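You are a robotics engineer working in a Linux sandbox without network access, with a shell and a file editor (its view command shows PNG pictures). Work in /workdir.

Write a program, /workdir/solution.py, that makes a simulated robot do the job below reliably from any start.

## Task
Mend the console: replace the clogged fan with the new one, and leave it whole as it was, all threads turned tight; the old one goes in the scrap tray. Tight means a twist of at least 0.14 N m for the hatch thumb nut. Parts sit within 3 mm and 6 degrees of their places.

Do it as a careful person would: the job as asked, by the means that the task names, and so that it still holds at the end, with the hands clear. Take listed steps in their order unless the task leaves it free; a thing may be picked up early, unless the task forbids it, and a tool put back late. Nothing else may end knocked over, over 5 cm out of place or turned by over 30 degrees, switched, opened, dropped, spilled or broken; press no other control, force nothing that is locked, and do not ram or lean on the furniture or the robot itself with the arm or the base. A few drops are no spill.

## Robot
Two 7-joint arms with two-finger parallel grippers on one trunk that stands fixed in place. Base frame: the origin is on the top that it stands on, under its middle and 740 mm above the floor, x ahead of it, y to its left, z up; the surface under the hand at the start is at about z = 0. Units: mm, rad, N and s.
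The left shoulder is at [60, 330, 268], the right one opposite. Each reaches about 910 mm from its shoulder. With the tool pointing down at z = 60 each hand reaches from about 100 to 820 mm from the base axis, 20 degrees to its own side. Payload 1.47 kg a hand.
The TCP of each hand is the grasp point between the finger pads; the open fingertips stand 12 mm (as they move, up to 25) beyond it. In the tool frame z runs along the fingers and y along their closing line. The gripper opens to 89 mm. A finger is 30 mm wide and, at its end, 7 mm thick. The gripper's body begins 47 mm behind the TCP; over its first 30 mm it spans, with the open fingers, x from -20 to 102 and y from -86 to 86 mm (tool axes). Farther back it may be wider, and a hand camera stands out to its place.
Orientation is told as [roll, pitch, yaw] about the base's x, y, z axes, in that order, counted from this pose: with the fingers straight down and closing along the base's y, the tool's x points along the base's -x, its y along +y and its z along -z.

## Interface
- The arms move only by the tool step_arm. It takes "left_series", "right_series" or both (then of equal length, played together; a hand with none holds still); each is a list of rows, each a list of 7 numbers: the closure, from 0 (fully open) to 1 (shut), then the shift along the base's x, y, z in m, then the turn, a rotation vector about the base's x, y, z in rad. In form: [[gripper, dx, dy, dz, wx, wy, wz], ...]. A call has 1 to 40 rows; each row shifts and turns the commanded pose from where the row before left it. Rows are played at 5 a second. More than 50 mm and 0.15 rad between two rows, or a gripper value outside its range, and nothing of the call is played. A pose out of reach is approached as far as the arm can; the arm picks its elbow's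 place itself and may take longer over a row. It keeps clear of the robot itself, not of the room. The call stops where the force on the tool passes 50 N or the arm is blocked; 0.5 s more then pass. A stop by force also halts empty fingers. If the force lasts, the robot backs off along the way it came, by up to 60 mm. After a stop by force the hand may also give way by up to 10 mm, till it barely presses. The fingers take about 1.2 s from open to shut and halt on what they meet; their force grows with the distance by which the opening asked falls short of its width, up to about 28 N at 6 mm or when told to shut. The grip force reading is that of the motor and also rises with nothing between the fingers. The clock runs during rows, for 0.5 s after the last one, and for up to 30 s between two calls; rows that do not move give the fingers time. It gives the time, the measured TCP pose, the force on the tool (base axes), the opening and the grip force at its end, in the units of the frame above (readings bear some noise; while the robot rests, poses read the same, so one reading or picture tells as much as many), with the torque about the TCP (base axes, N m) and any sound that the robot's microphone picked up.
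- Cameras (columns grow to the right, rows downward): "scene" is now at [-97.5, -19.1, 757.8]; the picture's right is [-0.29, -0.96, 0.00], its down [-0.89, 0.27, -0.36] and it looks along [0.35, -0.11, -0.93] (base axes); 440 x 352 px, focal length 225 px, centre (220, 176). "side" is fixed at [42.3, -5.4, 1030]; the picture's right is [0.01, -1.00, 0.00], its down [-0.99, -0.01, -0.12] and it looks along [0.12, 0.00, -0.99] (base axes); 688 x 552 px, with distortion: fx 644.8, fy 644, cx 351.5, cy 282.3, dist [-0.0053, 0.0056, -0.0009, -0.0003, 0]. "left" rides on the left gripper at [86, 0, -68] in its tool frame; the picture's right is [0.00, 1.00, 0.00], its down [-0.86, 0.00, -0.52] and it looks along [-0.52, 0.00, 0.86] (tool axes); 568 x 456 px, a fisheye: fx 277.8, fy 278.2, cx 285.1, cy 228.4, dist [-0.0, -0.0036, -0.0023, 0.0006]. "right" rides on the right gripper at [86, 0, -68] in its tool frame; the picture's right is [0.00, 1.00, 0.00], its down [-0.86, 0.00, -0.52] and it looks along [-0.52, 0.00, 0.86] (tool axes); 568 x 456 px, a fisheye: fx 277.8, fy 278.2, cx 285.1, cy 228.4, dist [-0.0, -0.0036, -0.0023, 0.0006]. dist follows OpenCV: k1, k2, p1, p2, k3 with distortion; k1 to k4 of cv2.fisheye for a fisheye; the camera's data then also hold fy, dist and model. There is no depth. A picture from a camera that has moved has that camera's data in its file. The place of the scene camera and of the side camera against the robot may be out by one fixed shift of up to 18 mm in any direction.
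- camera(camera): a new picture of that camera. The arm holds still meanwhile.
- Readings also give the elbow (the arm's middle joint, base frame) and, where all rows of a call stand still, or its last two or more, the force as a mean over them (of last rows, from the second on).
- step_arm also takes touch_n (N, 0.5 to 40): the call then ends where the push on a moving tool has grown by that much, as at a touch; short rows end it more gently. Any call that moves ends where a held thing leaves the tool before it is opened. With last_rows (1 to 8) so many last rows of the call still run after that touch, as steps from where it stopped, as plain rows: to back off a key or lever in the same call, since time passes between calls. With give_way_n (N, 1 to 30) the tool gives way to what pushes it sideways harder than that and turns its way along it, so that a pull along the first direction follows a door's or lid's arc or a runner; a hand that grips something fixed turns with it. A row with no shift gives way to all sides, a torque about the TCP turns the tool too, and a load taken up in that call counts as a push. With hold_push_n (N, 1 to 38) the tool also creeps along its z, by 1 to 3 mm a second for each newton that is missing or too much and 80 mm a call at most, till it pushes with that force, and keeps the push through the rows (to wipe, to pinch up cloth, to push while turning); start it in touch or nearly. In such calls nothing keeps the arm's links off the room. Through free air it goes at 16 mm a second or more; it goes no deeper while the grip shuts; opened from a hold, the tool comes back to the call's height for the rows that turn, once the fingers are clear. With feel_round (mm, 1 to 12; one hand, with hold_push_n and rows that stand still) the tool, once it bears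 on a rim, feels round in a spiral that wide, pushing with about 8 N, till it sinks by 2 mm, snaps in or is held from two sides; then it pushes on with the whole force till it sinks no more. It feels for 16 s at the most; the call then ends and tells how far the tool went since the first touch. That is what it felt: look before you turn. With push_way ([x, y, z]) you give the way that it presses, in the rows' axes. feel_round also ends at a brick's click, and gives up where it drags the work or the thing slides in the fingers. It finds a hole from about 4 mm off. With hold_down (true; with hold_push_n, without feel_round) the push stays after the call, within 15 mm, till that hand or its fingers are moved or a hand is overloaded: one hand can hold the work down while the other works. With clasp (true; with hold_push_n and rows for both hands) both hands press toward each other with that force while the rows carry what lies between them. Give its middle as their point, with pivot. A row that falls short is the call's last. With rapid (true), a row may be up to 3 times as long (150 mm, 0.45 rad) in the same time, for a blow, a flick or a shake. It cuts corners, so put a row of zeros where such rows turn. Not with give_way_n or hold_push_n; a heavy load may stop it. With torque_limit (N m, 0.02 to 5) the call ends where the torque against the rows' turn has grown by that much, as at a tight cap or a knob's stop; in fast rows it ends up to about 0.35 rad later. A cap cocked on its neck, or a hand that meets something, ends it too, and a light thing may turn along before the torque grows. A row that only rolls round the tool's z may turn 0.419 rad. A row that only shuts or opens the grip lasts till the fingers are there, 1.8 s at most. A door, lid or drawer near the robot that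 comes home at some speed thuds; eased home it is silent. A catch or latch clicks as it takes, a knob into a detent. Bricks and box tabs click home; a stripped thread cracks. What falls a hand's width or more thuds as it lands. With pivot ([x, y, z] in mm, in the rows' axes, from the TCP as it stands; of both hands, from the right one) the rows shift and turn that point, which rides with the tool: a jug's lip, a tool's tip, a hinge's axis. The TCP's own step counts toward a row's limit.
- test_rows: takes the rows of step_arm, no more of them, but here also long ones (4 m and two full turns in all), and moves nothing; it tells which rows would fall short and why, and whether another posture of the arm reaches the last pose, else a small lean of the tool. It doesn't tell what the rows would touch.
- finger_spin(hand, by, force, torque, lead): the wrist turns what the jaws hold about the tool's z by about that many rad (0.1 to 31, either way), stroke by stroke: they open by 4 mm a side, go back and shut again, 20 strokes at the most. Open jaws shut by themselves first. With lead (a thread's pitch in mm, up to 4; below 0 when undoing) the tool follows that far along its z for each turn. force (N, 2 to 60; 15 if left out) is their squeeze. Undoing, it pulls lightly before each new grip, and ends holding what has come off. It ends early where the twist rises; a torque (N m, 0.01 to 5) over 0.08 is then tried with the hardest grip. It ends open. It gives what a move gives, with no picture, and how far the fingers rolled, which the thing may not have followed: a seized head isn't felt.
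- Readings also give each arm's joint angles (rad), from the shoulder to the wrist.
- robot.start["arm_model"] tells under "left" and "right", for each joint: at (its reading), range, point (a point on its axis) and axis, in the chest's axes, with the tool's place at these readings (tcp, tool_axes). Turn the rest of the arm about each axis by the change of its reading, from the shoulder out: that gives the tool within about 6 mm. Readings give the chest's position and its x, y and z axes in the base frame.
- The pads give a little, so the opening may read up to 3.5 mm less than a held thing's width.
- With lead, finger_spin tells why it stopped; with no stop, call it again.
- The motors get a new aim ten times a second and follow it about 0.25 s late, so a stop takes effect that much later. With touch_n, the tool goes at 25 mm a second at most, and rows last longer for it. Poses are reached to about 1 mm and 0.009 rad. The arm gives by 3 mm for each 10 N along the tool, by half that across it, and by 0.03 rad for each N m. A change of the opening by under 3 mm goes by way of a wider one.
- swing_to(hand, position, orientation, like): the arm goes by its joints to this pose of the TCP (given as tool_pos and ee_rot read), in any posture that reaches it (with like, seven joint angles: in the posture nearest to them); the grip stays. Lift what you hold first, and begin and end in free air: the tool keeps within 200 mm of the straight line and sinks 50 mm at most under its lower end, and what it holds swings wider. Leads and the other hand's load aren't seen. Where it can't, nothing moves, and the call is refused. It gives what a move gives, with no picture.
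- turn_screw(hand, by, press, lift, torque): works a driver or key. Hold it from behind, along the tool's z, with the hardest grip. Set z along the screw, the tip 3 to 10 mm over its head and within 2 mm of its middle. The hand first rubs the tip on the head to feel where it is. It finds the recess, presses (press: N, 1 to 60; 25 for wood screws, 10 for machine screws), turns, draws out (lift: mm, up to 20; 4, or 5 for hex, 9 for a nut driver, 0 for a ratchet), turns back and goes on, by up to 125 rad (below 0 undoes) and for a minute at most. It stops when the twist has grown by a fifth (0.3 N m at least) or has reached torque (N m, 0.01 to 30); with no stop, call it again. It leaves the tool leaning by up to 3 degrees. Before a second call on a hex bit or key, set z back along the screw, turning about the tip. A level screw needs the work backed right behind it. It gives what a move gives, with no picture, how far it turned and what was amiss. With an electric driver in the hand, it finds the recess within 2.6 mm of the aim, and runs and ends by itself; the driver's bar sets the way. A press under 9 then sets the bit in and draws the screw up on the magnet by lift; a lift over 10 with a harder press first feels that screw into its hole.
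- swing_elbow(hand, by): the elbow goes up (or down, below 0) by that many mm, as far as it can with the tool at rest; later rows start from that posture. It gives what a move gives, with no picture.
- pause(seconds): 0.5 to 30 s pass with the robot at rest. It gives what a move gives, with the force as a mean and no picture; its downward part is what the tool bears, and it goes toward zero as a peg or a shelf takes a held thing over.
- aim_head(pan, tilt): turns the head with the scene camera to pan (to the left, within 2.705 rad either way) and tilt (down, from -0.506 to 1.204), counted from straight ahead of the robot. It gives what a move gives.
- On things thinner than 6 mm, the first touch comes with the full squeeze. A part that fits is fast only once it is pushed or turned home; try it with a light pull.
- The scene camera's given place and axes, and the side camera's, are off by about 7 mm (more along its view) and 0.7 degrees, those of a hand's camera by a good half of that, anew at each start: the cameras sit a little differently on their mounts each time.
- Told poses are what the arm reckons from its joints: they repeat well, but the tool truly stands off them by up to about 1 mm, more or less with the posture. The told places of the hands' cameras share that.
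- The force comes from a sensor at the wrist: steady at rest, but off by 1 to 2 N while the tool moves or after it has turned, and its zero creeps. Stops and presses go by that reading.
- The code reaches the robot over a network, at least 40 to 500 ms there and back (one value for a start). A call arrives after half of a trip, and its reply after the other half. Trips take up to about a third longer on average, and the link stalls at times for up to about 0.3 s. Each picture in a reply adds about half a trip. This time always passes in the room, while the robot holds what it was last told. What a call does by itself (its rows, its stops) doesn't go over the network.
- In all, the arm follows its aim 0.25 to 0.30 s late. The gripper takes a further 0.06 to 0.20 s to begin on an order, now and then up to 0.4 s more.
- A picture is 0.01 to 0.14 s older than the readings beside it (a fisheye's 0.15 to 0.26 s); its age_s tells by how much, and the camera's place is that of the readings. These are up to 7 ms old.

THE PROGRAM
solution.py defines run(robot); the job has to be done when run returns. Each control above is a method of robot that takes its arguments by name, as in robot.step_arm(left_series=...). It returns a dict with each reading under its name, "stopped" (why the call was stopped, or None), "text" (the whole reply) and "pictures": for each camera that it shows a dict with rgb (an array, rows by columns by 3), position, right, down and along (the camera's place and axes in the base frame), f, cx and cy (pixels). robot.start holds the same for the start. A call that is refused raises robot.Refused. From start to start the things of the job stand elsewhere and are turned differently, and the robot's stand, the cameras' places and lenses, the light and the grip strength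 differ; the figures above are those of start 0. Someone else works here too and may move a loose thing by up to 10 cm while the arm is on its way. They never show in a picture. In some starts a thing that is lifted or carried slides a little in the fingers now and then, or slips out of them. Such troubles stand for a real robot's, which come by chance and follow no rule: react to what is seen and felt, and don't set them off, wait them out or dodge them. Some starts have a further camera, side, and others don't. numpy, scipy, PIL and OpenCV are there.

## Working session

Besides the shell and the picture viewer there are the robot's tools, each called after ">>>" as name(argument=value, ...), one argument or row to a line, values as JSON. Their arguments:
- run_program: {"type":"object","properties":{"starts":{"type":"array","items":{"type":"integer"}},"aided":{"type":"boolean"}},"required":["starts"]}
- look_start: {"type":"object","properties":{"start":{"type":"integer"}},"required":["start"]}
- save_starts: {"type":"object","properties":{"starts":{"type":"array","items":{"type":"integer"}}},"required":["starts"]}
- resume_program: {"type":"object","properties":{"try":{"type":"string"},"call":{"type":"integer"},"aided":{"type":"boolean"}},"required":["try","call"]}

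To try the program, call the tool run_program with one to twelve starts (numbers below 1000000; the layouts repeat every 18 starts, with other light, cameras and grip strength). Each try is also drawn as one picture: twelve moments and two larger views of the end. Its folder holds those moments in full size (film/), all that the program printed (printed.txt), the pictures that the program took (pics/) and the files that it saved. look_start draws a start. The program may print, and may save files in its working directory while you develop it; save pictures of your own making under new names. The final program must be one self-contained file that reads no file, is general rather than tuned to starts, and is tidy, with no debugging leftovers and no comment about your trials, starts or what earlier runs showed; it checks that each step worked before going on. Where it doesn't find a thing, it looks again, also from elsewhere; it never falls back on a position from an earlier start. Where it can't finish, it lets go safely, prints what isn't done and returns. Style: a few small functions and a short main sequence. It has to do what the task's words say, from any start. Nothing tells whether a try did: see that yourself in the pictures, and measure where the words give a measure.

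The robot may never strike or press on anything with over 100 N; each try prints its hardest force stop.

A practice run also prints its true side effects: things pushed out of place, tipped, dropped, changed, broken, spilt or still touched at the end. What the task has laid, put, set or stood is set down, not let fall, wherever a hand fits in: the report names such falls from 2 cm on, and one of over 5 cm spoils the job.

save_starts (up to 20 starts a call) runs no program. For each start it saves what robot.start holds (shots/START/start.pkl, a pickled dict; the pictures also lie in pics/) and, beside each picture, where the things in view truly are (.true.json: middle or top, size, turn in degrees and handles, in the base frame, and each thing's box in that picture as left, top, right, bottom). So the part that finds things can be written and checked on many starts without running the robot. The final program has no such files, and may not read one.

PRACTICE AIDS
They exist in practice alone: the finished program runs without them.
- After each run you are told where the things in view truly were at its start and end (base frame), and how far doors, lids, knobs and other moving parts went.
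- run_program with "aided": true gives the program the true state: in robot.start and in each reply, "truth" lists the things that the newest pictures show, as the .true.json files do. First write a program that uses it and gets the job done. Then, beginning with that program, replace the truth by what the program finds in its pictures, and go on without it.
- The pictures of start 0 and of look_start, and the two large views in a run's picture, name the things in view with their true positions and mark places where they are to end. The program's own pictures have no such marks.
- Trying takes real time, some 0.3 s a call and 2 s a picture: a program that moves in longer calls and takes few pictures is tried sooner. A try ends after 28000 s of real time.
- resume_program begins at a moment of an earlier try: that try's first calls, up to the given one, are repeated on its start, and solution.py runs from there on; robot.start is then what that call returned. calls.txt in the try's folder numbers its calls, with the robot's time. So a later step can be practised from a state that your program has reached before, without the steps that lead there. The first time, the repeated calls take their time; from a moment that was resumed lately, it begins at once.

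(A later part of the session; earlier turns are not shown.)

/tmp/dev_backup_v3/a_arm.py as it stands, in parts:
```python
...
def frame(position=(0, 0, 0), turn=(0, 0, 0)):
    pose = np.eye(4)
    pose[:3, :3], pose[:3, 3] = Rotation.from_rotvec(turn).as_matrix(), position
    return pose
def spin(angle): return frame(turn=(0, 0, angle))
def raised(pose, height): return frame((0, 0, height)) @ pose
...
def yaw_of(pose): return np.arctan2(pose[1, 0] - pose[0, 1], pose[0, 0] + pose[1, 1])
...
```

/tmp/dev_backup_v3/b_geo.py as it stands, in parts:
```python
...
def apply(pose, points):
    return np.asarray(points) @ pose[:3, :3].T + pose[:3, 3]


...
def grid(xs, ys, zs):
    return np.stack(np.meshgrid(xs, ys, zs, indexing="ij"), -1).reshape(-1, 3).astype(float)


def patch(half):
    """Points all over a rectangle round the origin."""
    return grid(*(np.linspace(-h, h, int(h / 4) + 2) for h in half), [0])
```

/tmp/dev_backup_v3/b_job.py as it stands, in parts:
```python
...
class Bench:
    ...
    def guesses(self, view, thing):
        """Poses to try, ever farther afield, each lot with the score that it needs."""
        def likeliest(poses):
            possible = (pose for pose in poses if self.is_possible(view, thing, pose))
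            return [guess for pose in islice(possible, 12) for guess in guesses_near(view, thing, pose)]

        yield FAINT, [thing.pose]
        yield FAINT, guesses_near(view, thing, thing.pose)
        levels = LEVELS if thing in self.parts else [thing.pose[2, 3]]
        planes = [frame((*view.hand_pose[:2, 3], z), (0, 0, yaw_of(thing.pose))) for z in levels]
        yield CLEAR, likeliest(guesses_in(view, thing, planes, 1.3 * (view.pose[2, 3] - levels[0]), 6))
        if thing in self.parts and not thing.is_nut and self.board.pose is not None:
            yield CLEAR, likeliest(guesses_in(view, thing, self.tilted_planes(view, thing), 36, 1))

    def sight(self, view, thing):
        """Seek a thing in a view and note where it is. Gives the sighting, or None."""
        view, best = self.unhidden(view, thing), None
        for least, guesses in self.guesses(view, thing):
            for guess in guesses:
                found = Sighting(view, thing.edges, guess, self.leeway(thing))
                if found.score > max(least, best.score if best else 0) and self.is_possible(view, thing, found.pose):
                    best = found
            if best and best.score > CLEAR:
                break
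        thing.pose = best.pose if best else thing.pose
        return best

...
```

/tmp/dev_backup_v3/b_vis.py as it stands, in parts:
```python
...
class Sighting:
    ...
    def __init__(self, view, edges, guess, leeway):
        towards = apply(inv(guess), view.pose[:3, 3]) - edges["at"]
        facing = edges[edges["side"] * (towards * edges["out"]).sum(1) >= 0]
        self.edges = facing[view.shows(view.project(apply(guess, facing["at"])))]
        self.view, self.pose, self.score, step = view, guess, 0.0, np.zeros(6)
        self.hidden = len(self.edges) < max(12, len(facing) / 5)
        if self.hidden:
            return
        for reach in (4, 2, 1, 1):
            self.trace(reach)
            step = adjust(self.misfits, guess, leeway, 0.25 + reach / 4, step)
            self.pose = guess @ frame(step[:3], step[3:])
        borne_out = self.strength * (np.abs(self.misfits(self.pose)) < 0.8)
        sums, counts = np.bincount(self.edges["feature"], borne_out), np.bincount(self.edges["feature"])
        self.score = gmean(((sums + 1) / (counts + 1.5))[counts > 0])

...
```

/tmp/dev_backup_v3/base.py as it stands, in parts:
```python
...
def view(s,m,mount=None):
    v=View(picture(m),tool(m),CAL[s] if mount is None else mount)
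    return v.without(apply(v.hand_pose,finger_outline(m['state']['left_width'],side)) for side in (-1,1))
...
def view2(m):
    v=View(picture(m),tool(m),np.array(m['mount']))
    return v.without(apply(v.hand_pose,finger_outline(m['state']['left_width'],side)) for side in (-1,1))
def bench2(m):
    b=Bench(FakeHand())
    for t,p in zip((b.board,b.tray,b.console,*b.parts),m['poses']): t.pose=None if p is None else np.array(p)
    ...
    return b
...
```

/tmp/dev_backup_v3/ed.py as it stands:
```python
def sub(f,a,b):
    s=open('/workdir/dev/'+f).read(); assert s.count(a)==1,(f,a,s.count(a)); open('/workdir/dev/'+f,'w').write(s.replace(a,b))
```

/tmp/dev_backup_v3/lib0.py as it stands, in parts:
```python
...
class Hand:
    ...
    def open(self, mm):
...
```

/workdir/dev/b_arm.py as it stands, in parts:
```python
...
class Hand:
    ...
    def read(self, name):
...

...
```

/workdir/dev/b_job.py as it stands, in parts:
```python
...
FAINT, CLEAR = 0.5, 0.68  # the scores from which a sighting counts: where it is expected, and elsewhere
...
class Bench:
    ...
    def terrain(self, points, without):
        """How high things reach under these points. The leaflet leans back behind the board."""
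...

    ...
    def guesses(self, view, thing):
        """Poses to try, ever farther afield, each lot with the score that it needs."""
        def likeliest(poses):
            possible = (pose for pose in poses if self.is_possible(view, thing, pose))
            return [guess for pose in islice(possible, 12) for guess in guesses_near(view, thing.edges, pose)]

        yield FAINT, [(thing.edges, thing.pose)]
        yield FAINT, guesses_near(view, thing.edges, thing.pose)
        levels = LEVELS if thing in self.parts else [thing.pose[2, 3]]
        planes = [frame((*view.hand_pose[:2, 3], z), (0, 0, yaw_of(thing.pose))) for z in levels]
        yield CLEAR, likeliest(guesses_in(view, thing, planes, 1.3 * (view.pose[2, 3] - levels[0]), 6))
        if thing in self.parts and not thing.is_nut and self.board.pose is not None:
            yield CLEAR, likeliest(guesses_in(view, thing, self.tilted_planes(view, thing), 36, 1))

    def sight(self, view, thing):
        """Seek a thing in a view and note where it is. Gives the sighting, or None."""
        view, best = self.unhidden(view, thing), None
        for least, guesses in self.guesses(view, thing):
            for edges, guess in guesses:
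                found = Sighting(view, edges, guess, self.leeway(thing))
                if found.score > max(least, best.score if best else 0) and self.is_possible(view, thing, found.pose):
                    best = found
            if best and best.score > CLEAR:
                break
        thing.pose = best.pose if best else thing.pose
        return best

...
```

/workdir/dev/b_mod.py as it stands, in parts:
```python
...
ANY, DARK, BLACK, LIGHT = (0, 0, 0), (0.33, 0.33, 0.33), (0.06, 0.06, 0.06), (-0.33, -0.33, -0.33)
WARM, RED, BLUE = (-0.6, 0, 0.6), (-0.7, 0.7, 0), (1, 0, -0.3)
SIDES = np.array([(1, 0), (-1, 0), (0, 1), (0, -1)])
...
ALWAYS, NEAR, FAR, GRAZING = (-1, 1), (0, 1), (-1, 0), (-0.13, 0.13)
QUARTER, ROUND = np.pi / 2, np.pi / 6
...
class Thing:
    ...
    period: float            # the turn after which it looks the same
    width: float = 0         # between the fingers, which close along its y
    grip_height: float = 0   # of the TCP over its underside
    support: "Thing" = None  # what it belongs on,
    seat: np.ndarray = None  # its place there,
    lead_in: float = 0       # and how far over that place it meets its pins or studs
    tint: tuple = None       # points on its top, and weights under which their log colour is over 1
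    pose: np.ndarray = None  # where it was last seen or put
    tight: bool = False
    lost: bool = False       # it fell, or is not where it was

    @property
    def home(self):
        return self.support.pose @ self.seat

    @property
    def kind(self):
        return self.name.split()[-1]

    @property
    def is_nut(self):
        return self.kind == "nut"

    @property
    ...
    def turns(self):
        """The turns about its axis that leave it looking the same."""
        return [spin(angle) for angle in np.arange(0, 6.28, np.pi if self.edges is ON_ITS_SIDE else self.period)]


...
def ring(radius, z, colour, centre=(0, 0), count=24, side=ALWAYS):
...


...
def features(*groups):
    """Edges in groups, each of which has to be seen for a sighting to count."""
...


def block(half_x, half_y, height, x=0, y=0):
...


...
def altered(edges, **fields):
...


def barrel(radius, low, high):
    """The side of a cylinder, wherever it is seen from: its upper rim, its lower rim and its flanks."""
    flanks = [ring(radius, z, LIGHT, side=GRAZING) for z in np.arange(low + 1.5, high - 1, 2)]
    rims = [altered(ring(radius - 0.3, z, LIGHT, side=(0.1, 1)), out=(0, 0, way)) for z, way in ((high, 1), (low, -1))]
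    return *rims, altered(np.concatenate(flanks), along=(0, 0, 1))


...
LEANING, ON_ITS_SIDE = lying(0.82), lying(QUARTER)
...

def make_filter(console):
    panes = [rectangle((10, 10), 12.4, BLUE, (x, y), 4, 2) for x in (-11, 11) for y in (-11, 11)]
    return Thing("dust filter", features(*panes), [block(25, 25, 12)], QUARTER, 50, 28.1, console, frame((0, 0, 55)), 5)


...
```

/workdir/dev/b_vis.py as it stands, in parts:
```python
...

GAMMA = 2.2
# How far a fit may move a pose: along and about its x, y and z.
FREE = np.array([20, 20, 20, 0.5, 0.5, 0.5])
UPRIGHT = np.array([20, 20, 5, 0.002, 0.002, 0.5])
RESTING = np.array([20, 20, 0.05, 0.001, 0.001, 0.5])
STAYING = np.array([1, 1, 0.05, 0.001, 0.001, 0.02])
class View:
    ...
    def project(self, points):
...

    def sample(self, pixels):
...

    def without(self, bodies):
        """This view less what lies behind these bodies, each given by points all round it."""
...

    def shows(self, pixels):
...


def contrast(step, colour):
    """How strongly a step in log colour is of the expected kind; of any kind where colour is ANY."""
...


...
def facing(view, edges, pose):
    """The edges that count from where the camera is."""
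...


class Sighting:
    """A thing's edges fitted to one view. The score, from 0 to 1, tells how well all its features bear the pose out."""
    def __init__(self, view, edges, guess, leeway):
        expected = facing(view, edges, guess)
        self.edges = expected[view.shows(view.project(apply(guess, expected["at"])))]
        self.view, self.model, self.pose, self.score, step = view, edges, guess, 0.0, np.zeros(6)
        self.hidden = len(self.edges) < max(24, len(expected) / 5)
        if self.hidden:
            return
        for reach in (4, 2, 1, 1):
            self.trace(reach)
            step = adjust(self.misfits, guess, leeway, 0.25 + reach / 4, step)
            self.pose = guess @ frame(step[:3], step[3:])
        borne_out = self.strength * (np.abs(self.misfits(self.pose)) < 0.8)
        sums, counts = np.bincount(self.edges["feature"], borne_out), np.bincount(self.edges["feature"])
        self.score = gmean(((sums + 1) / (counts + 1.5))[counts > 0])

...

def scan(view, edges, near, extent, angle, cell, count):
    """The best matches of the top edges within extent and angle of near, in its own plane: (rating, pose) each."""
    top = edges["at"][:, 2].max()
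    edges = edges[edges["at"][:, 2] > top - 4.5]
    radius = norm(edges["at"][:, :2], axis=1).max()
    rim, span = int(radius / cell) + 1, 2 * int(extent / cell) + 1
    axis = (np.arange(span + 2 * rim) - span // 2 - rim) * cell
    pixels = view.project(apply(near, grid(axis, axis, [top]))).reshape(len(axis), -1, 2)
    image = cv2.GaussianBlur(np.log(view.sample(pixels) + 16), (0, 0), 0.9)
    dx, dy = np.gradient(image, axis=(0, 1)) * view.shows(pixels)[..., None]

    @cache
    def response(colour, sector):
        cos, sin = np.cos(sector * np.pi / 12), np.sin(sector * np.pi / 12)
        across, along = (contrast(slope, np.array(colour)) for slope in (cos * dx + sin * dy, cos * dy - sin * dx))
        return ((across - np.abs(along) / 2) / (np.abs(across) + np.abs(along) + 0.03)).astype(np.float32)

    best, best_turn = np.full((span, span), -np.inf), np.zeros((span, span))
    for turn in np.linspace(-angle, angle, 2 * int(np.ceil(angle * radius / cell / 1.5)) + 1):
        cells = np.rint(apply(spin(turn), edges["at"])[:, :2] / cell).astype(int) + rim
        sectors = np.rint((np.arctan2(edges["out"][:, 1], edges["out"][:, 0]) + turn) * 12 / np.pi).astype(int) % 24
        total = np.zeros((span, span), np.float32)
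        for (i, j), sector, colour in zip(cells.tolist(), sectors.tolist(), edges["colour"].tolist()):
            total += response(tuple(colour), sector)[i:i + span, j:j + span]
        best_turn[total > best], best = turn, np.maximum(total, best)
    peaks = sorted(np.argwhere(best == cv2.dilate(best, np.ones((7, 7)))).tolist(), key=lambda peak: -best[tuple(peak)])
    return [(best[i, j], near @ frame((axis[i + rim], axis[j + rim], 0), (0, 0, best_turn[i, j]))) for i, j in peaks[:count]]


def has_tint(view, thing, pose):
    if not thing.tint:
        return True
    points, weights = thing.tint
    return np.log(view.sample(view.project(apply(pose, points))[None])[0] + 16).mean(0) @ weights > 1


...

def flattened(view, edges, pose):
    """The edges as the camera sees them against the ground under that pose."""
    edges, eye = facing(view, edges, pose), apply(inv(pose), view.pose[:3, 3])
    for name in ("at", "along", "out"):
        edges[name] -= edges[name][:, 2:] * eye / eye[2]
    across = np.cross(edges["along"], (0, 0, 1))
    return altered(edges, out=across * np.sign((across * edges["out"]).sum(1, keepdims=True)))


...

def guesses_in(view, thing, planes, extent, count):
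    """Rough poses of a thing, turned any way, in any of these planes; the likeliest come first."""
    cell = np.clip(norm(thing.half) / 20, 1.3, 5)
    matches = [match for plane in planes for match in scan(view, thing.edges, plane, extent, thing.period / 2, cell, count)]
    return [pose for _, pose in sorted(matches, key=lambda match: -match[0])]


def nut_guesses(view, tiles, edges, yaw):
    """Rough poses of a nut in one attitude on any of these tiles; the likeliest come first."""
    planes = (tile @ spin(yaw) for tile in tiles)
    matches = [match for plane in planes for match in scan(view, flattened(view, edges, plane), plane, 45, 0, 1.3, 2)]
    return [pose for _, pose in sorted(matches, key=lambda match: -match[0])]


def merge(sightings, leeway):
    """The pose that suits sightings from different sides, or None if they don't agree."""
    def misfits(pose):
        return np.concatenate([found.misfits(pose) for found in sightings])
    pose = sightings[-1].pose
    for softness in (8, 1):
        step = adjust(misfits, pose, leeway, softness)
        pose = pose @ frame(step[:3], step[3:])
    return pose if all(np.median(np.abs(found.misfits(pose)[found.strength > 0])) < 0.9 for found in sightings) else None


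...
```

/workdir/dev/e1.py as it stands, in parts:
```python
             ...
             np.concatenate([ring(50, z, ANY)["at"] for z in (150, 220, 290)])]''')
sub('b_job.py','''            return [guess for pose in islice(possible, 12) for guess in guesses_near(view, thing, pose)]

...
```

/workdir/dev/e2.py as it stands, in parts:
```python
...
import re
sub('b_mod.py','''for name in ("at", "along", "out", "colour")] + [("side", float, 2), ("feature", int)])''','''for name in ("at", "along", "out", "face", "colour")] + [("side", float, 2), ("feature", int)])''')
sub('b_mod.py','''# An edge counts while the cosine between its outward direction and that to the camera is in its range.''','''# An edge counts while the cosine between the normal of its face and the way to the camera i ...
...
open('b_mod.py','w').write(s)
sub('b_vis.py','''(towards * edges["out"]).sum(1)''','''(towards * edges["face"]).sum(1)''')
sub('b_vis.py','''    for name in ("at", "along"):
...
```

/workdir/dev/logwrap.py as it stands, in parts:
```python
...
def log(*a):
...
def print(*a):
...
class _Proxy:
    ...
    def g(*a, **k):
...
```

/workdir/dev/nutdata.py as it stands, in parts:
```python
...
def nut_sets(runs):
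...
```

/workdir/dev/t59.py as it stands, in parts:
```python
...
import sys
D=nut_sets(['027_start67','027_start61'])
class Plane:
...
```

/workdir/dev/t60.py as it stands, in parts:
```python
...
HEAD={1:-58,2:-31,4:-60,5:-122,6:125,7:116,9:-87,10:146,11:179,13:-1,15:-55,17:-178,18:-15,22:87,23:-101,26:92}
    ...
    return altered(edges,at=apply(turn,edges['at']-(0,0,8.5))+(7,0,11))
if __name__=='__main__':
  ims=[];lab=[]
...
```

View /workdir/pics/g.png

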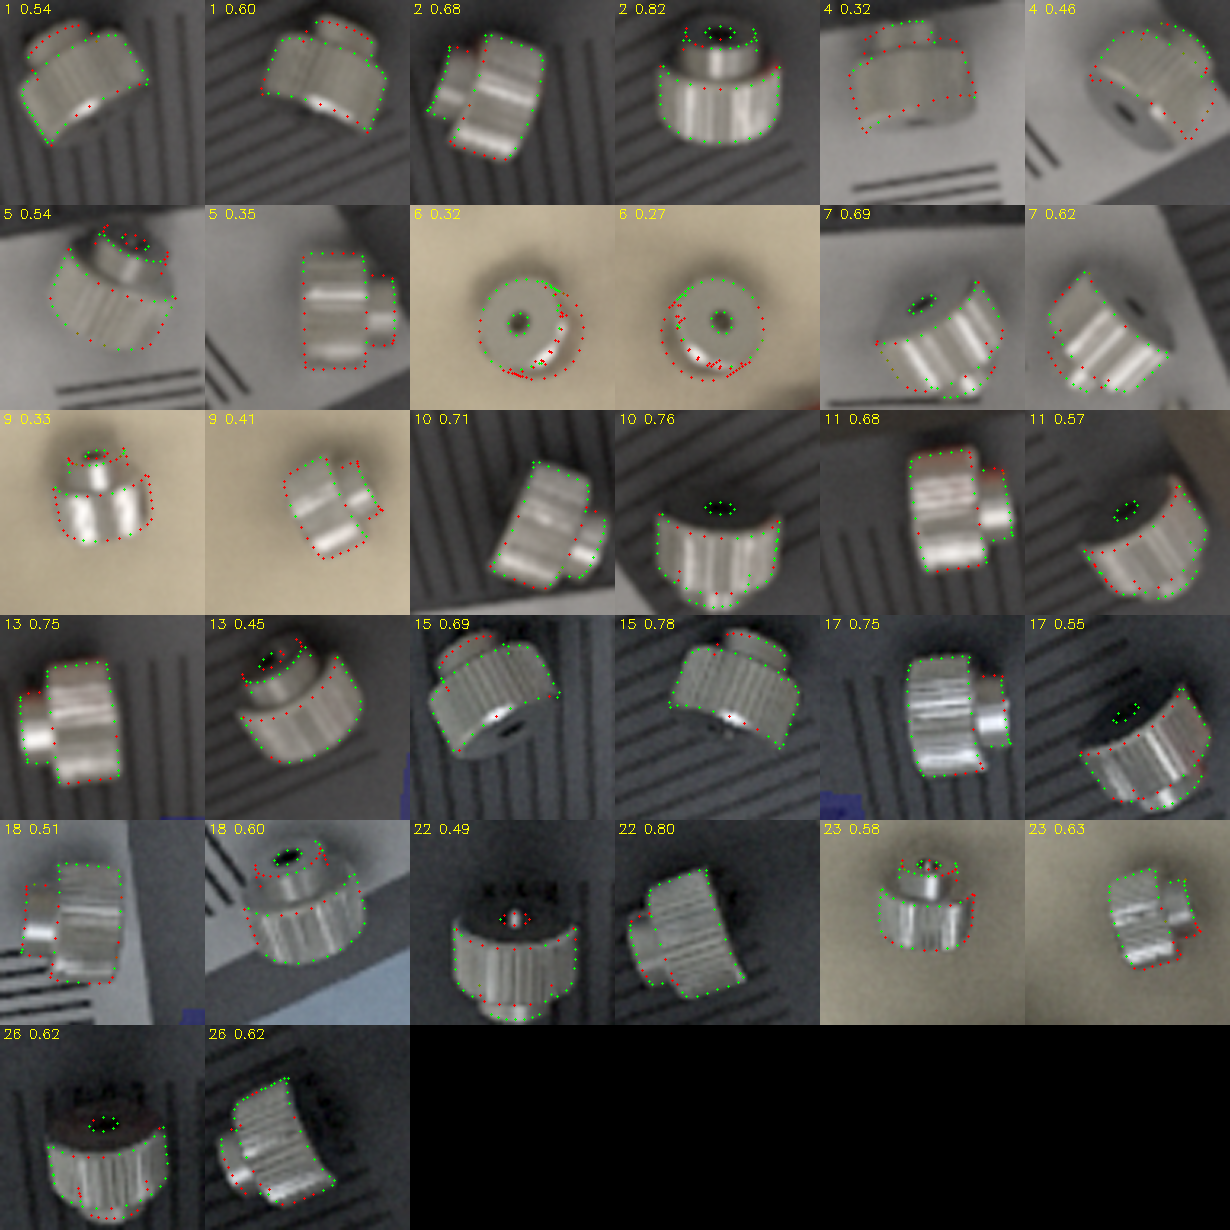

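```bash
cd /workdir/dev; cat > e3.py <<'EOF'
from ed import sub
s=open('b_mod.py').read()
a=s.index('def barrel('); b=s.index('def make_filter(')
s=s[:a]+'''def barrel(radius, low, high, colour):
    """The side of a cylinder, wherever it is seen from: its upper rim, its lower rim and its flanks."""
    flanks = [ring(radius, z, colour, side=GRAZING) for z in np.arange(low + 1.2, high - 0.5, 2)]
    rims = [altered(ring(radius - 0.3, z, colour, side=(0.1, 1)), out=(0, 0, way)) for z, way in ((high, 1), (low, -1))]
    return *rims, altered(np.concatenate(flanks), along=(0, 0, 1))


def lying_nut(tilt, colour):
    """The edges of a nut that lies with its top tilted toward -x."""
    _, foot, collar = barrel(6.5, 0.4, 5, colour)
    foot["face"] = 0.8 * foot["face"] - (0, 0, 0.6)  # the head hides it from above
    holes = [altered(ring(2.6, z, DARK, count=8, side=(0.4, 1)), face=(0, 0, way)) for z, way in ((17, 1), (0, -1))]
    edges, turn = features(*barrel(10.9, 5.2, 16.3, colour), np.r_[foot, collar], np.concatenate(holes)), frame(turn=(0, -tilt, 0))
    altered(edges, **{name: apply(turn, edges[name]) for name in ("along", "out", "face")})
    return altered(edges, at=apply(turn, edges["at"] - (0, 0, 8.5)) + (7 * np.sin(tilt) ** 4, 0, 11))


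STANDING, UPSIDE_DOWN = (features(ring(2.8, 17, BLACK, count=12), ring(*rim, ANY)) for rim in ((10.05, 17), (10.5, 11.5)))
# The ways a nut may rest: its tilt, its edges and the headings to try. It may lean on its collar and its rim.
NUT_ATTITUDES = [(0, STANDING, [0]), (np.pi, UPSIDE_DOWN, [0]),
                 *((tilt, lying_nut(tilt, colour), np.arange(24) * np.pi / 12) for tilt in (0.82, QUARTER) for colour in (LIGHT, COOL))]


def make_nut(hatch, x):
    return Thing("thumb nut", STANDING, [block(11, 11, 17)], ROUND, 22, 26.5, hatch, frame((x, 0, 3)), 11)


'''+s[b:]
open('b_mod.py','w').write(s)
sub('b_mod.py','WARM, RED, BLUE = (-0.6, 0, 0.6), (-0.7','WARM, COOL, RED, BLUE = (-0.6, 0, 0.6), (0.6, 0, -0.6), (-0.7')
sub('b_mod.py','''    @property
    def is_toppled(self):
        return self.is_nut and self.edges is not STANDING

''','')
sub('b_mod.py','''np.pi if self.edges is ON_ITS_SIDE else self.period)]''','''np.pi if 0 < self.toppled < np.pi else self.period)]''')
sub('b_mod.py','''    tight: bool = False
''','''    toppled: float = 0       # how far a nut is tilted in that pose
    tight: bool = False
''')
s=open('b_vis.py').read()
a=s.index('def scan('); b=s.index('def has_tint(')
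s=s[:a]+'''class Plan:
    """A view laid out in cells on a plane, to match edges of up to that radius within extent of its middle."""

    def __init__(self, view, plane, extent, radius, cell):
        self.plane, self.cell, self.rim, self.span = plane, cell, int(radius / cell) + 1, 2 * int(extent / cell) + 1
        axis = (np.arange(self.span + 2 * self.rim) - self.span // 2 - self.rim) * cell
        pixels = view.project(apply(plane, grid(axis, axis, [0]))).reshape(len(axis), -1, 2)
        image = cv2.GaussianBlur(np.log(view.sample(pixels) + 16), (0, 0), 0.9)
        self.slopes, self.responses = np.gradient(image, axis=(0, 1)) * view.shows(pixels)[..., None], {}

    def response(self, colour, sector):
        """How well each cell shows an edge of that colour which faces that way."""
        if (colour, sector) not in self.responses:
            (dx, dy), cos, sin = self.slopes, np.cos(sector * np.pi / 12), np.sin(sector * np.pi / 12)
            across, along = (contrast(slope, np.array(colour)) for slope in (cos * dx + sin * dy, cos * dy - sin * dx))
            self.responses[colour, sector] = np.float32((across - np.abs(along) / 2) / (np.abs(across) + np.abs(along) + 0.03))
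        return self.responses[colour, sector]

    def match(self, edges, turn):
        """How well the edges, so turned, match at each cell."""
        cells = np.rint(apply(spin(turn), edges["at"])[:, :2] / self.cell).astype(int) + self.rim
        sectors = np.rint((np.arctan2(edges["out"][:, 1], edges["out"][:, 0]) + turn) * 12 / np.pi).astype(int) % 24
        return sum(self.response(tuple(colour), sector)[i:i + self.span, j:j + self.span]
                   for (i, j), sector, colour in zip(cells.tolist(), sectors.tolist(), edges["colour"].tolist())) / len(edges)

    def pose(self, index, turn):
        return self.plane @ frame((*(np.array(index) - self.span // 2) * self.cell, 0), (0, 0, turn))


def scan(view, edges, near, extent, angle, cell, count):
    """The best matches of the top edges within extent and angle of near, in its own plane: (rating, pose) each."""
    lift = frame((0, 0, edges["at"][:, 2].max()))
    edges = edges[edges["at"][:, 2] > lift[2, 3] - 4.5]
    radius = norm(edges["at"][:, :2], axis=1).max()
    plan, turns = Plan(view, near @ lift, extent, radius, cell), np.linspace(-angle, angle, 2 * int(angle * radius / cell / 1.5) + 3)
    ratings = np.array([plan.match(edges, turn) for turn in turns])
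    best, best_turn = ratings.max(0), turns[ratings.argmax(0)]
    peaks = sorted(map(tuple, np.argwhere(best == cv2.dilate(best, np.ones((7, 7))))), key=lambda peak: -best[peak])
    return [(best[peak], plan.pose(peak, best_turn[peak]) @ inv(lift)) for peak in peaks[:count]]


'''+s[b:]
a=s.index('def flattened('); b=s.index('def guesses_in(')
s=s[:a]+'''def flattened(view, edges, pose, height):
    """The edges as the camera sees them against a plane at that height."""
    edges = facing(view, edges, pose)
    rays = apply(inv(pose), view.pose[:3, 3]) - edges["at"]
    for name, z in (("at", height), ("along", 0), ("out", 0)):
        edges[name] -= (edges[name][:, 2:] - z) * rays / rays[:, 2:]
    across = np.cross(edges["along"], (0, 0, 1))
    return altered(edges, out=across * np.sign((across * edges["out"]).sum(1, keepdims=True)))


def guesses_near(view, edges, near):
    return [pose for _, pose in scan(view, flattened(view, edges, near, edges["at"][:, 2].mean()), near, 12, 0.1, 1, 2)]


'''+s[b:]
a=s.index('def nut_guesses('); b=s.index('def merge(')
s=s[:a]+'''def nut_guesses(views, tile):
    """The best match on a tile, in all views at once, for each attitude and heading of a nut: (rating, tilt, edges, pose)."""
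    plans = [Plan(view, raised(tile, 15), TILE / 2, 50, 1) for view in views]
    for tilt, edges, headings in NUT_ATTITUDES:
        for heading in headings:
            flats = [flattened(view, edges, tile @ spin(heading), 15) for view in views]
            matches = [plan.match(flat[flat["feature"] == number], heading) for plan, flat in zip(plans, flats) for number in set(flat["feature"])]
            ratings = np.log(np.maximum(matches, 0) + EPS).mean(0)
            yield ratings.max(), tilt, edges, raised(plans[0].pose(np.unravel_index(ratings.argmax(), ratings.shape), heading), -15)


'''+s[b:]
open('b_vis.py','w').write(s)
sub('b_vis.py','GAMMA = 2.2\n','GAMMA = 2.2\nTILE = 40\nEPS = 0.1\n')
sub('b_vis.py','self.view, self.model, self.pose, self.score, step = view, edges, guess,','self.view, self.pose, self.score, step = view, guess,')
sub('b_job.py','''        yield FAINT, [(thing.edges, thing.pose)]''','''        yield FAINT, [thing.pose]''')
sub('b_job.py','''            for edges, guess in guesses:
                found = Sighting(view, edges, guess,''','''            for guess in guesses:
                found = Sighting(view, thing.edges, guess,''')
EOF
python3 e3.py
cat > t61.py <<'EOF'
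from nutdata import *
import sys, base
from multiprocessing import Pool
D=nut_sets(['027_start67','027_start61'])
def joint(V,e,p):
    F=[Sighting(v,e,p,RESTING/4) for v in V]
    q=merge(F,RESTING) if all(f.score for f in F) else None
    return (0,p) if q is None else (np.mean([Sighting(v,e,q,STAYING/10).score for v in V]),q)
def one(i):
    d=D[i]; t=d['t']; b=bench2(d['near'][1]); nut=b.nuts[0]; V=[view2(m).without([b.nuts[1].hull]) for m in d['near']]; t0=time.time(); C=[]
    for x,y,_ in grid(range(-80,81,40),range(-80,81,40),[0])+(*t['centre'][:2],0)+(14,-11,0):
        T=b.terrain(patch((20,20))+(x,y,0),nut).round()
        for z,c in zip(*np.unique(T,return_counts=True)):
            if c>4: C+=[g for g in nut_guesses(V,frame((x,y,z))) if abs(b.terrain(apply(g[3],[(4,0,0)]),nut)[0]-z)<4]
    C.sort(key=lambda g:-g[0]); t1=time.time(); R=[]
    for k,(r,tilt,e,p) in enumerate(C[:60]):
        s,q=joint(V,e,p); R.append((s,k,r,tilt,q,norm(apply(q,(7*np.sin(tilt)**4,0,0))[:2]-t['centre'][:2]),e['colour'][0].sum()==0))
    fmt=lambda x:'-' if x is None else f'#{x[1]} t{np.degrees(x[3]):.0f}{"c" if x[6] else ""} s{x[0]:.2f} r{np.exp(x[2]):.2f} y{np.degrees(yaw_of(x[4])):4.0f} e{x[5]:.0f}'
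    tr=[x for x in R if x[5]<9]; fa=[x for x in R if x[5]>18]; m=lambda L,k:fmt(max(L,key=lambda x:x[k],default=None))
    return f"{i:2d} t{t.get('tilt',0):3d} z{t['centre'][2]:.0f} TRUE {m(tr,0)} | {m(tr,2)}   FALSE {m(fa,0)} | {m(fa,2)} {t1-t0:.0f}s {time.time()-t1:.0f}s"
if __name__=='__main__':
    with Pool(2) as p:
        for l in p.imap(one,[i for i,d in enumerate(D) if d['t'].get('tilt',0)>0]): print(l,flush=True)
EOF
export OMP_NUM_THREADS=1 OPENBLAS_NUM_THREADS=1; time python3 t61.py
```

```text
 1 t 47 z85 TRUE #0 t47 s0.55 r0.40 y -57 e1 | #0 t47 s0.55 r0.40 y -57 e1   FALSE #50 t47 s0.29 r0.25 y  -3 e88 | #16 t90 s0.00 r0.28 y -90 e72 23s 6s
 2 t 90 z85 TRUE #8 t90 s0.79 r0.34 y -31 e1 | #0 t90 s0.78 r0.63 y -31 e1   FALSE #27 t90 s0.25 r0.29 y -87 e97 | #23 t90 s0.18 r0.29 y -89 e61 24s 5s
 4 t 47 z88 TRUE #28 t47 s0.30 r0.23 y -84 e1 | #0 t180 s0.20 r0.30 y   7 e4   FALSE #17 t47 s0.34 r0.24 y -89 e84 | #7 t47 s0.16 r0.25 y -11 e112 26s 6s
 5 t 90 z88 TRUE #4 t90 s0.43 r0.26 y-120 e1 | #0 t90 s0.00 r0.33 y-120 e1   FALSE #32 t90 s0.21 r0.23 y  19 e75 | #6 t90 s0.18 r0.26 y -89 e114 26s 5s
 6 t 47 z17 TRUE #1 t0 s0.53 r0.46 y  -0 e6 | #0 t180 s0.00 r0.48 y   0 e6   FALSE #10 t47 s0.31 r0.29 y -70 e77 | #2 t47 s0.20 r0.31 y -90 e59 28s 6s
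 7 t 90 z88 TRUE #1 t90 s0.53 r0.37 y 115 e1 | #0 t90 s0.47 r0.37 y 114 e1   FALSE #51 t90 s0.23 r0.24 y -12 e30 | #8 t90 s0.19 r0.30 y-179 e28 22s 6s
 9 t 90 z17 TRUE #46 t90 s0.28 r0.24 y-179 e4 | #0 t0 s0.26 r0.33 y   5 e1   FALSE #31 t90 s0.28 r0.25 y  62 e88 | #2 t0 s0.00 r0.32 y   0 e92 38s 5s
10 t 90 z85 TRUE #0 t90 s0.55 r0.57 y 145 e1 | #0 t90 s0.55 r0.57 y 145 e1   FALSE #24 t180 s0.23 r0.28 y -12 e121 | #8 t90 s0.00 r0.32 y 180 e81 25s 5s
11 t 90 z85 TRUE #2 t90 s0.48 r0.40 y 176 e1 | #0 t90 s0.40 r0.54 y 179 e1   FALSE #25 t90 s0.32 r0.30 y -91 e78 | #5 t90 s0.00 r0.34 y -90 e55 26s 5s
13 t 90 z85 TRUE #8 t90 s0.58 r0.33 y   2 e0 | #0 t90 s0.56 r0.55 y   0 e0   FALSE #33 t90 s0.23 r0.28 y -88 e64 | #14 t90 s0.22 r0.31 y -90 e69 22s 5s
15 t 47 z85 TRUE #1 t47 s0.54 r0.38 y -52 e0 | #0 t47 s0.00 r0.40 y -60 e2   FALSE #59 t47 s0.45 r0.24 y -89 e87 | #8 t90 s0.00 r0.30 y -90 e82 21s 6s
16 t180 z83 TRUE #0 t180 s0.82 r0.79 y   4 e1 | #0 t180 s0.82 r0.79 y   4 e1   FALSE #55 t90 s0.30 r0.27 y  73 e72 | #30 t90 s0.00 r0.30 y -90 e91 20s 5s
17 t 90 z85 TRUE #1 t90 s0.60 r0.41 y   3 e5 | #0 t90 s0.47 r0.51 y-177 e0   FALSE #13 t90 s0.30 r0.30 y -87 e65 | #13 t90 s0.30 r0.30 y -87 e65 21s 5s
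18 t 90 z88 TRUE #8 t90 s0.57 r0.27 y -15 e1 | #0 t90 s0.28 r0.31 y 177 e4   FALSE #15 t47 s0.40 r0.25 y -92 e84 | #6 t47 s0.17 r0.27 y -62 e21 21s 5s
19 t180 z83 TRUE #0 t180 s0.90 r0.83 y   9 e0 | #0 t180 s0.90 r0.83 y   9 e0   FALSE #59 t47 s0.27 r0.26 y  12 e74 | #31 t0 s0.00 r0.29 y   0 e78 23s 5s
20 t180 z15 TRUE #0 t180 s0.74 r0.81 y  13 e0 | #0 t180 s0.74 r0.81 y  13 e0   FALSE #51 t47 s0.35 r0.28 y -80 e88 | #15 t0 s0.00 r0.33 y   0 e62 33s 5s
21 t180 z86 TRUE #0 t180 s0.84 r0.71 y  -8 e0 | #0 t180 s0.84 r0.71 y  -8 e0   FALSE #51 t90 s0.23 r0.26 y -77 e145 | #29 t90 s0.00 r0.28 y -90 e143 27s 5s
22 t 90 z85 TRUE #1 t90 s0.61 r0.44 y -92 e5 | #0 t90 s0.50 r0.50 y  89 e0   FALSE #50 t180 s0.37 r0.24 y   2 e67 | #20 t90 s0.00 r0.28 y -90 e88 27s 5s
23 t 90 z17 TRUE #15 t90 s0.57 r0.28 y -99 e1 | #0 t90c s0.36 r0.32 y-102 e0   FALSE #6 t47 s0.42 r0.31 y -87 e65 | #2 t47 s0.38 r0.31 y -76 e68 30s 5s
24 t168 z85 TRUE #1 t180 s0.71 r0.62 y  -0 e2 | #0 t180 s0.67 r0.62 y   0 e0   FALSE #21 t47 s0.47 r0.26 y   3 e27 | #6 t90 s0.25 r0.30 y -77 e111 18s 5s
25 t180 z86 TRUE #0 t180 s0.87 r0.69 y  -4 e1 | #0 t180 s0.87 r0.69 y  -4 e1   FALSE #41 t47 s0.36 r0.25 y -89 e77 | #14 t90 s0.24 r0.28 y-176 e27 22s 6s
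26 t 90 z85 TRUE #4 t90 s0.57 r0.38 y -86 e5 | #0 t90 s0.51 r0.63 y  93 e1   FALSE #43 t90 s0.31 r0.26 y -90 e75 | #28 t90 s0.21 r0.27 y-108 e81 21s 6s
real	5m32.873s
user	10m55.399s
sys	0m3.567s
```

```bash
cd /workdir/dev; cat > t62.py <<'EOF'
from nutdata import *
from t60 import HEAD
import sys
from multiprocessing import Pool
D=nut_sets(['027_start67','027_start61']); HEAD[4]=-78
VV={i:[view2(m) for m in D[i]['near']] for i in HEAD}
def model(tilt,R,lo,hi,rc,zc,rh,dr,colour=LIGHT):
    def barrel(radius, low, high):
        flanks=[ring(radius,z,colour,side=GRAZING) for z in np.arange(low+1.2,high-0.5,2)]
        rims=[altered(ring(radius-dr,z,colour,side=(0.1,1)),out=(0,0,w)) for z,w in ((high,1),(low,-1))]
        return *rims,altered(np.concatenate(flanks),along=(0,0,1))
    _,foot,collar=barrel(rc,zc,5); foot['face']=0.8*foot['face']-(0,0,0.6)
    holes=[altered(ring(rh,z,DARK,count=8,side=(0.4,1)),face=(0,0,w)) for z,w in ((17,1),(0,-1))]
    edges,turn=features(*barrel(R,lo,hi),np.r_[foot,collar],np.concatenate(holes)),frame(turn=(0,-tilt,0))
    altered(edges,**{n:apply(turn,edges[n]) for n in ('along','out','face')})
    return altered(edges,at=apply(turn,edges['at']-(0,0,8.5))+(0,0,11))
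PL={}
for i,y in HEAD.items():
    t=D[i]['t']; g=frame((*t['centre'][:2],t['centre'][2]-11)); PL[i]=(g,[Plan(v,raised(g,15),3,30,0.5*2) for v in VV[i]])
def true_r(i,p):
    g,P=PL[i]; e=model(np.radians(D[i]['t']['tilt']),*p); h=np.radians(HEAD[i])
    F=[flattened(v,e,g@spin(h),15) for v in VV[i]]
    M=[pl.match(f[f['feature']==n],h) for pl,f in zip(P,F) for n in set(f['feature'])]
    return np.exp(np.log(np.maximum(M,0)+0.1).mean(0).max())
p=np.array([10.9,5.2,16.3,6.5,0.4,2.6,0.3]); names='R lo hi rc zc rh dr'.split()
f=lambda p:np.mean([true_r(i,p) for i in HEAD])
for rep in range(2):
  for k in range(7):
    ds=np.arange(-3,4)*0.3; vals=[f(p+np.eye(7)[k]*d) for d in ds]; c=np.polyfit(ds,vals,2); d=np.clip(-c[1]/2/c[0],-.9,.9) if c[0]<0 else ds[np.argmax(vals)]
    print(names[k],p[k].round(2),np.round(vals,3).tolist(),round(d,2)); p[k]+=d
print(p,{i:round(true_r(i,p),2) for i in HEAD})
EOF
python3 t62.py
```

```text
R 10.9 [0.44600000977516174, 0.4490000009536743, 0.44200000166893005, 0.42800000309944153, 0.4169999957084656, 0.39899998903274536, 0.37700000405311584] -0.86
lo 5.2 [0.41499999165534973, 0.4359999895095825, 0.4410000145435333, 0.44600000977516174, 0.4449999928474426, 0.4440000057220459, 0.43799999356269836] 0.22
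hi 16.3 [0.3959999978542328, 0.4180000126361847, 0.4350000023841858, 0.4449999928474426, 0.4560000002384186, 0.46399998664855957, 0.4569999873638153] 0.7
rc 6.5 [0.4729999899864197, 0.4729999899864197, 0.4699999988079071, 0.4650000035762787, 0.45899999141693115, 0.4560000002384186, 0.44999998807907104] -0.9
zc 0.4 [0.49799999594688416, 0.49399998784065247, 0.4830000102519989, 0.4729999899864197, 0.46299999952316284, 0.4440000057220459, 0.4300000071525574] -0.9
rh 2.6 [0.492000013589859, 0.4950000047683716, 0.4959999918937683, 0.49799999594688416, 0.5, 0.5, 0.49900001287460327] 0.52
dr 0.3 [0.47200000286102295, 0.4869999885559082, 0.4959999918937683, 0.5, 0.5090000033378601, 0.5109999775886536, 0.5120000243186951] 0.88
R 10.04 [0.4699999988079071, 0.49000000953674316, 0.5019999742507935, 0.5130000114440918, 0.5189999938011169, 0.5189999938011169, 0.5049999952316284] 0.34
lo 5.42 [0.4869999885559082, 0.4950000047683716, 0.5019999742507935, 0.5189999938011169, 0.5199999809265137, 0.5180000066757202, 0.5090000033378601] 0.37
hi 17.0 [0.5, 0.5090000033378601, 0.5180000066757202, 0.5210000276565552, 0.5249999761581421, 0.5109999775886536, 0.5090000033378601] 0.1
rc 5.6 [0.515999972820282, 0.5180000066757202, 0.5220000147819519, 0.5220000147819519, 0.5189999938011169, 0.5180000066757202, 0.515999972820282] -0.04
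zc -0.5 [0.5130000114440918, 0.5120000243186951, 0.5149999856948853, 0.5230000019073486, 0.5170000195503235, 0.5080000162124634, 0.4959999918937683] -0.18
rh 3.12 [0.5210000276565552, 0.5220000147819519, 0.5230000019073486, 0.5239999890327454, 0.5220000147819519, 0.5189999938011169, 0.515999972820282] -0.22
dr 1.18 [0.5019999742507935, 0.5099999904632568, 0.5149999856948853, 0.5230000019073486, 0.5260000228881836, 0.5180000066757202, 0.5139999985694885] 0.2
[10.38  5.79 17.1   5.56 -0.68  2.9   1.38] {1: np.float32(0.69), 2: np.float32(0.62), 4: np.float32(0.29), 5: np.float32(0.46), 6: np.float32(0.3), 7: np.float32(0.5), 9: np.float32(0.32), 10: np.float32(0.64), 11: np.float32(0.66), 13: np.float32(0.6), 15: np.float32(0.67), 17: np.float32(0.62), 18: np.float32(0.37), 22: np.float32(0.56), 23: np.float32(0.52), 26: np.float32(0.62)}
```

```bash
cd /workdir/dev; cat > e4.py <<'EOF'
from ed import sub
sub('b_mod.py','ring(radius - 0.3, z, colour, side=(0.1, 1))','ring(radius - 1, z, LIGHT, side=(0.1, 1))')
sub('b_mod.py','def barrel(radius, low, high, colour):','def barrel(radius, low, high):')
sub('b_mod.py','[ring(radius, z, colour, side=GRAZING)','[ring(radius, z, LIGHT, side=GRAZING)')
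sub('b_mod.py','def lying_nut(tilt, colour):','def lying_nut(tilt):')
sub('b_mod.py','barrel(6.5, 0.4, 5, colour)','barrel(5.7, -0.5, 5)')
sub('b_mod.py','ring(2.6, z, DARK','ring(2.8, z, DARK')
sub('b_mod.py','barrel(10.9, 5.2, 16.3, colour)','barrel(10.4, 5.8, 17)')
sub('b_mod.py','*((tilt, lying_nut(tilt, colour), np.arange(24) * np.pi / 12) for tilt in (0.82, QUARTER) for colour in (LIGHT, COOL))]','*((tilt, lying_nut(tilt), np.arange(24) * np.pi / 12) for tilt in (0.82, QUARTER))]')
sub('b_mod.py','WARM, COOL, RED, BLUE = (-0.6, 0, 0.6), (0.6, 0, -0.6), (-0.7','WARM, RED, BLUE = (-0.6, 0, 0.6), (-0.7')
sub('b_vis.py','''[:, :2] / self.cell).astype(int) + self.rim''','''[:, :2] / self.cell).astype(int).clip(-self.rim, self.rim) + self.rim''')
sub('b_vis.py','TILE / 2, 50, 1)','TILE / 2, 35, 1)')
sub('b_vis.py','(0, 0), 0.9)','(0, 0), BLUR)')
sub('b_vis.py','np.abs(along) / 2) / (np.abs(across) + np.abs(along) + 0.03))','np.abs(along) * PEN) / (np.abs(across) + np.abs(along) + SOFT))')
sub('b_vis.py','EPS = 0.1\n','EPS, BLUR, PEN, SOFT = 0.1, 0.9, 0.5, 0.03\n')
EOF
python3 e4.py
cat > t63.py <<'EOF'
from nutdata import *
import sys, base
from multiprocessing import Pool
D=nut_sets(['027_start67','027_start61'])
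def one(a):
    i,par=a; base.EPS,base.BLUR,base.PEN,base.SOFT=par
    d=D[i]; t=d['t']; b=bench2(d['near'][1]); nut=b.nuts[0]; V=[view2(m).without([b.nuts[1].hull]) for m in d['near']]; C=[]
    for x,y,_ in grid(range(-80,81,40),range(-80,81,40),[0])+(*t['centre'][:2],0)+(14,-11,0):
        T=b.terrain(patch((20,20))+(x,y,0),nut).round()
        for z,c in zip(*np.unique(T,return_counts=True)):
            if c>8: C+=list(nut_guesses(V,frame((x,y,z))))
    C.sort(key=lambda g:-g[0]); tr=fa=None
    for r,tilt,e,p in C:
        if abs(b.terrain(apply(p,[(4,0,0)]),nut)[0]-p[2,3])>4: continue
        err=norm(apply(p,(7*np.sin(tilt)**4,0,0))[:2]-t['centre'][:2]); x=(np.exp(r)-base.EPS,np.degrees(tilt),np.degrees(yaw_of(p)),err)
        if err<9 and not tr: tr=x
        if err>18 and not fa: fa=x
        if tr and fa: break
    return i,tr,fa
if __name__=='__main__':
    with Pool(2) as p:
      for par in eval(sys.argv[1]):
        t0=time.time(); R=p.map(one,[(i,par) for i in (4,5,6,7,9,18,23,13)],1)
        print(par,' '.join(f'{i}:{tr[0]:.2f}(t{tr[1]:.0f})/{fa[0]:.2f}' for i,tr,fa in R),'ratio %.2f'%(np.exp(np.mean([np.log(tr[0]) for i,tr,fa in R]))/max(fa[0] for i,tr,fa in R)),'%.0fs'%(time.time()-t0),flush=True)
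EOF
export OMP_NUM_THREADS=1 OPENBLAS_NUM_THREADS=1; python3 t63.py "[(.1,.9,.5,.03),(.1,.9,.5,.015),(.1,.9,.5,.007),(.1,.6,.5,.015),(.1,.9,.25,.015),(.1,.9,.8,.015),(.04,.9,.5,.015),(.25,.9,.5,.015)]"
```

```text
(0.1, 0.9, 0.5, 0.03) 4:0.20(t180)/0.15 5:0.35(t90)/0.16 6:0.38(t180)/0.20 7:0.38(t90)/0.19 9:0.23(t0)/0.22 18:0.22(t90)/0.17 23:0.32(t90)/0.21 13:0.45(t90)/0.22 ratio 1.39 31s
(0.1, 0.9, 0.5, 0.015) 4:0.28(t180)/0.19 5:0.39(t90)/0.20 6:0.48(t180)/0.25 7:0.41(t90)/0.21 9:0.29(t0)/0.27 18:0.25(t180)/0.19 23:0.34(t90)/0.26 13:0.47(t90)/0.28 ratio 1.29 29s
(0.1, 0.9, 0.5, 0.007) 4:0.36(t180)/0.23 5:0.41(t90)/0.24 6:0.56(t180)/0.29 7:0.43(t90)/0.24 9:0.35(t0)/0.32 18:0.31(t180)/0.22 23:0.37(t90)/0.31 13:0.48(t90)/0.33 ratio 1.22 30s
(0.1, 0.6, 0.5, 0.015) 4:0.25(t180)/0.19 5:0.41(t90)/0.20 6:0.50(t180)/0.25 7:0.41(t90)/0.22 9:0.29(t0)/0.27 18:0.22(t180)/0.19 23:0.33(t90)/0.27 13:0.45(t90)/0.28 ratio 1.24 32s
(0.1, 0.9, 0.25, 0.015) 4:0.33(t180)/0.23 5:0.45(t90)/0.25 6:0.52(t180)/0.32 7:0.49(t90)/0.27 9:0.35(t0)/0.32 18:0.30(t180)/0.24 23:0.43(t90)/0.31 13:0.54(t90)/0.32 ratio 1.29 32s
(0.1, 0.9, 0.8, 0.015) 4:0.22(t180)/0.16 5:0.30(t90)/0.17 6:0.43(t180)/0.19 7:0.32(t90)/0.18 9:0.22(t0)/0.24 18:0.20(t90)/0.16 23:0.29(t90)/0.20 13:0.38(t90)/0.24 ratio 1.18 32s
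(0.04, 0.9, 0.5, 0.015) 4:0.28(t180)/0.17 5:0.38(t90)/0.18 6:0.48(t180)/0.24 7:0.41(t90)/0.19 9:0.29(t0)/0.27 18:0.25(t180)/0.17 23:0.32(t90)/0.26 13:0.46(t90)/0.25 ratio 1.32 29s
(0.25, 0.9, 0.5, 0.015) 4:0.28(t180)/0.21 5:0.39(t90)/0.23 6:0.48(t180)/0.26 7:0.42(t90)/0.23 9:0.30(t0)/0.30 18:0.26(t90)/0.23 23:0.37(t90)/0.27 13:0.48(t90)/0.30 ratio 1.22 33s
```

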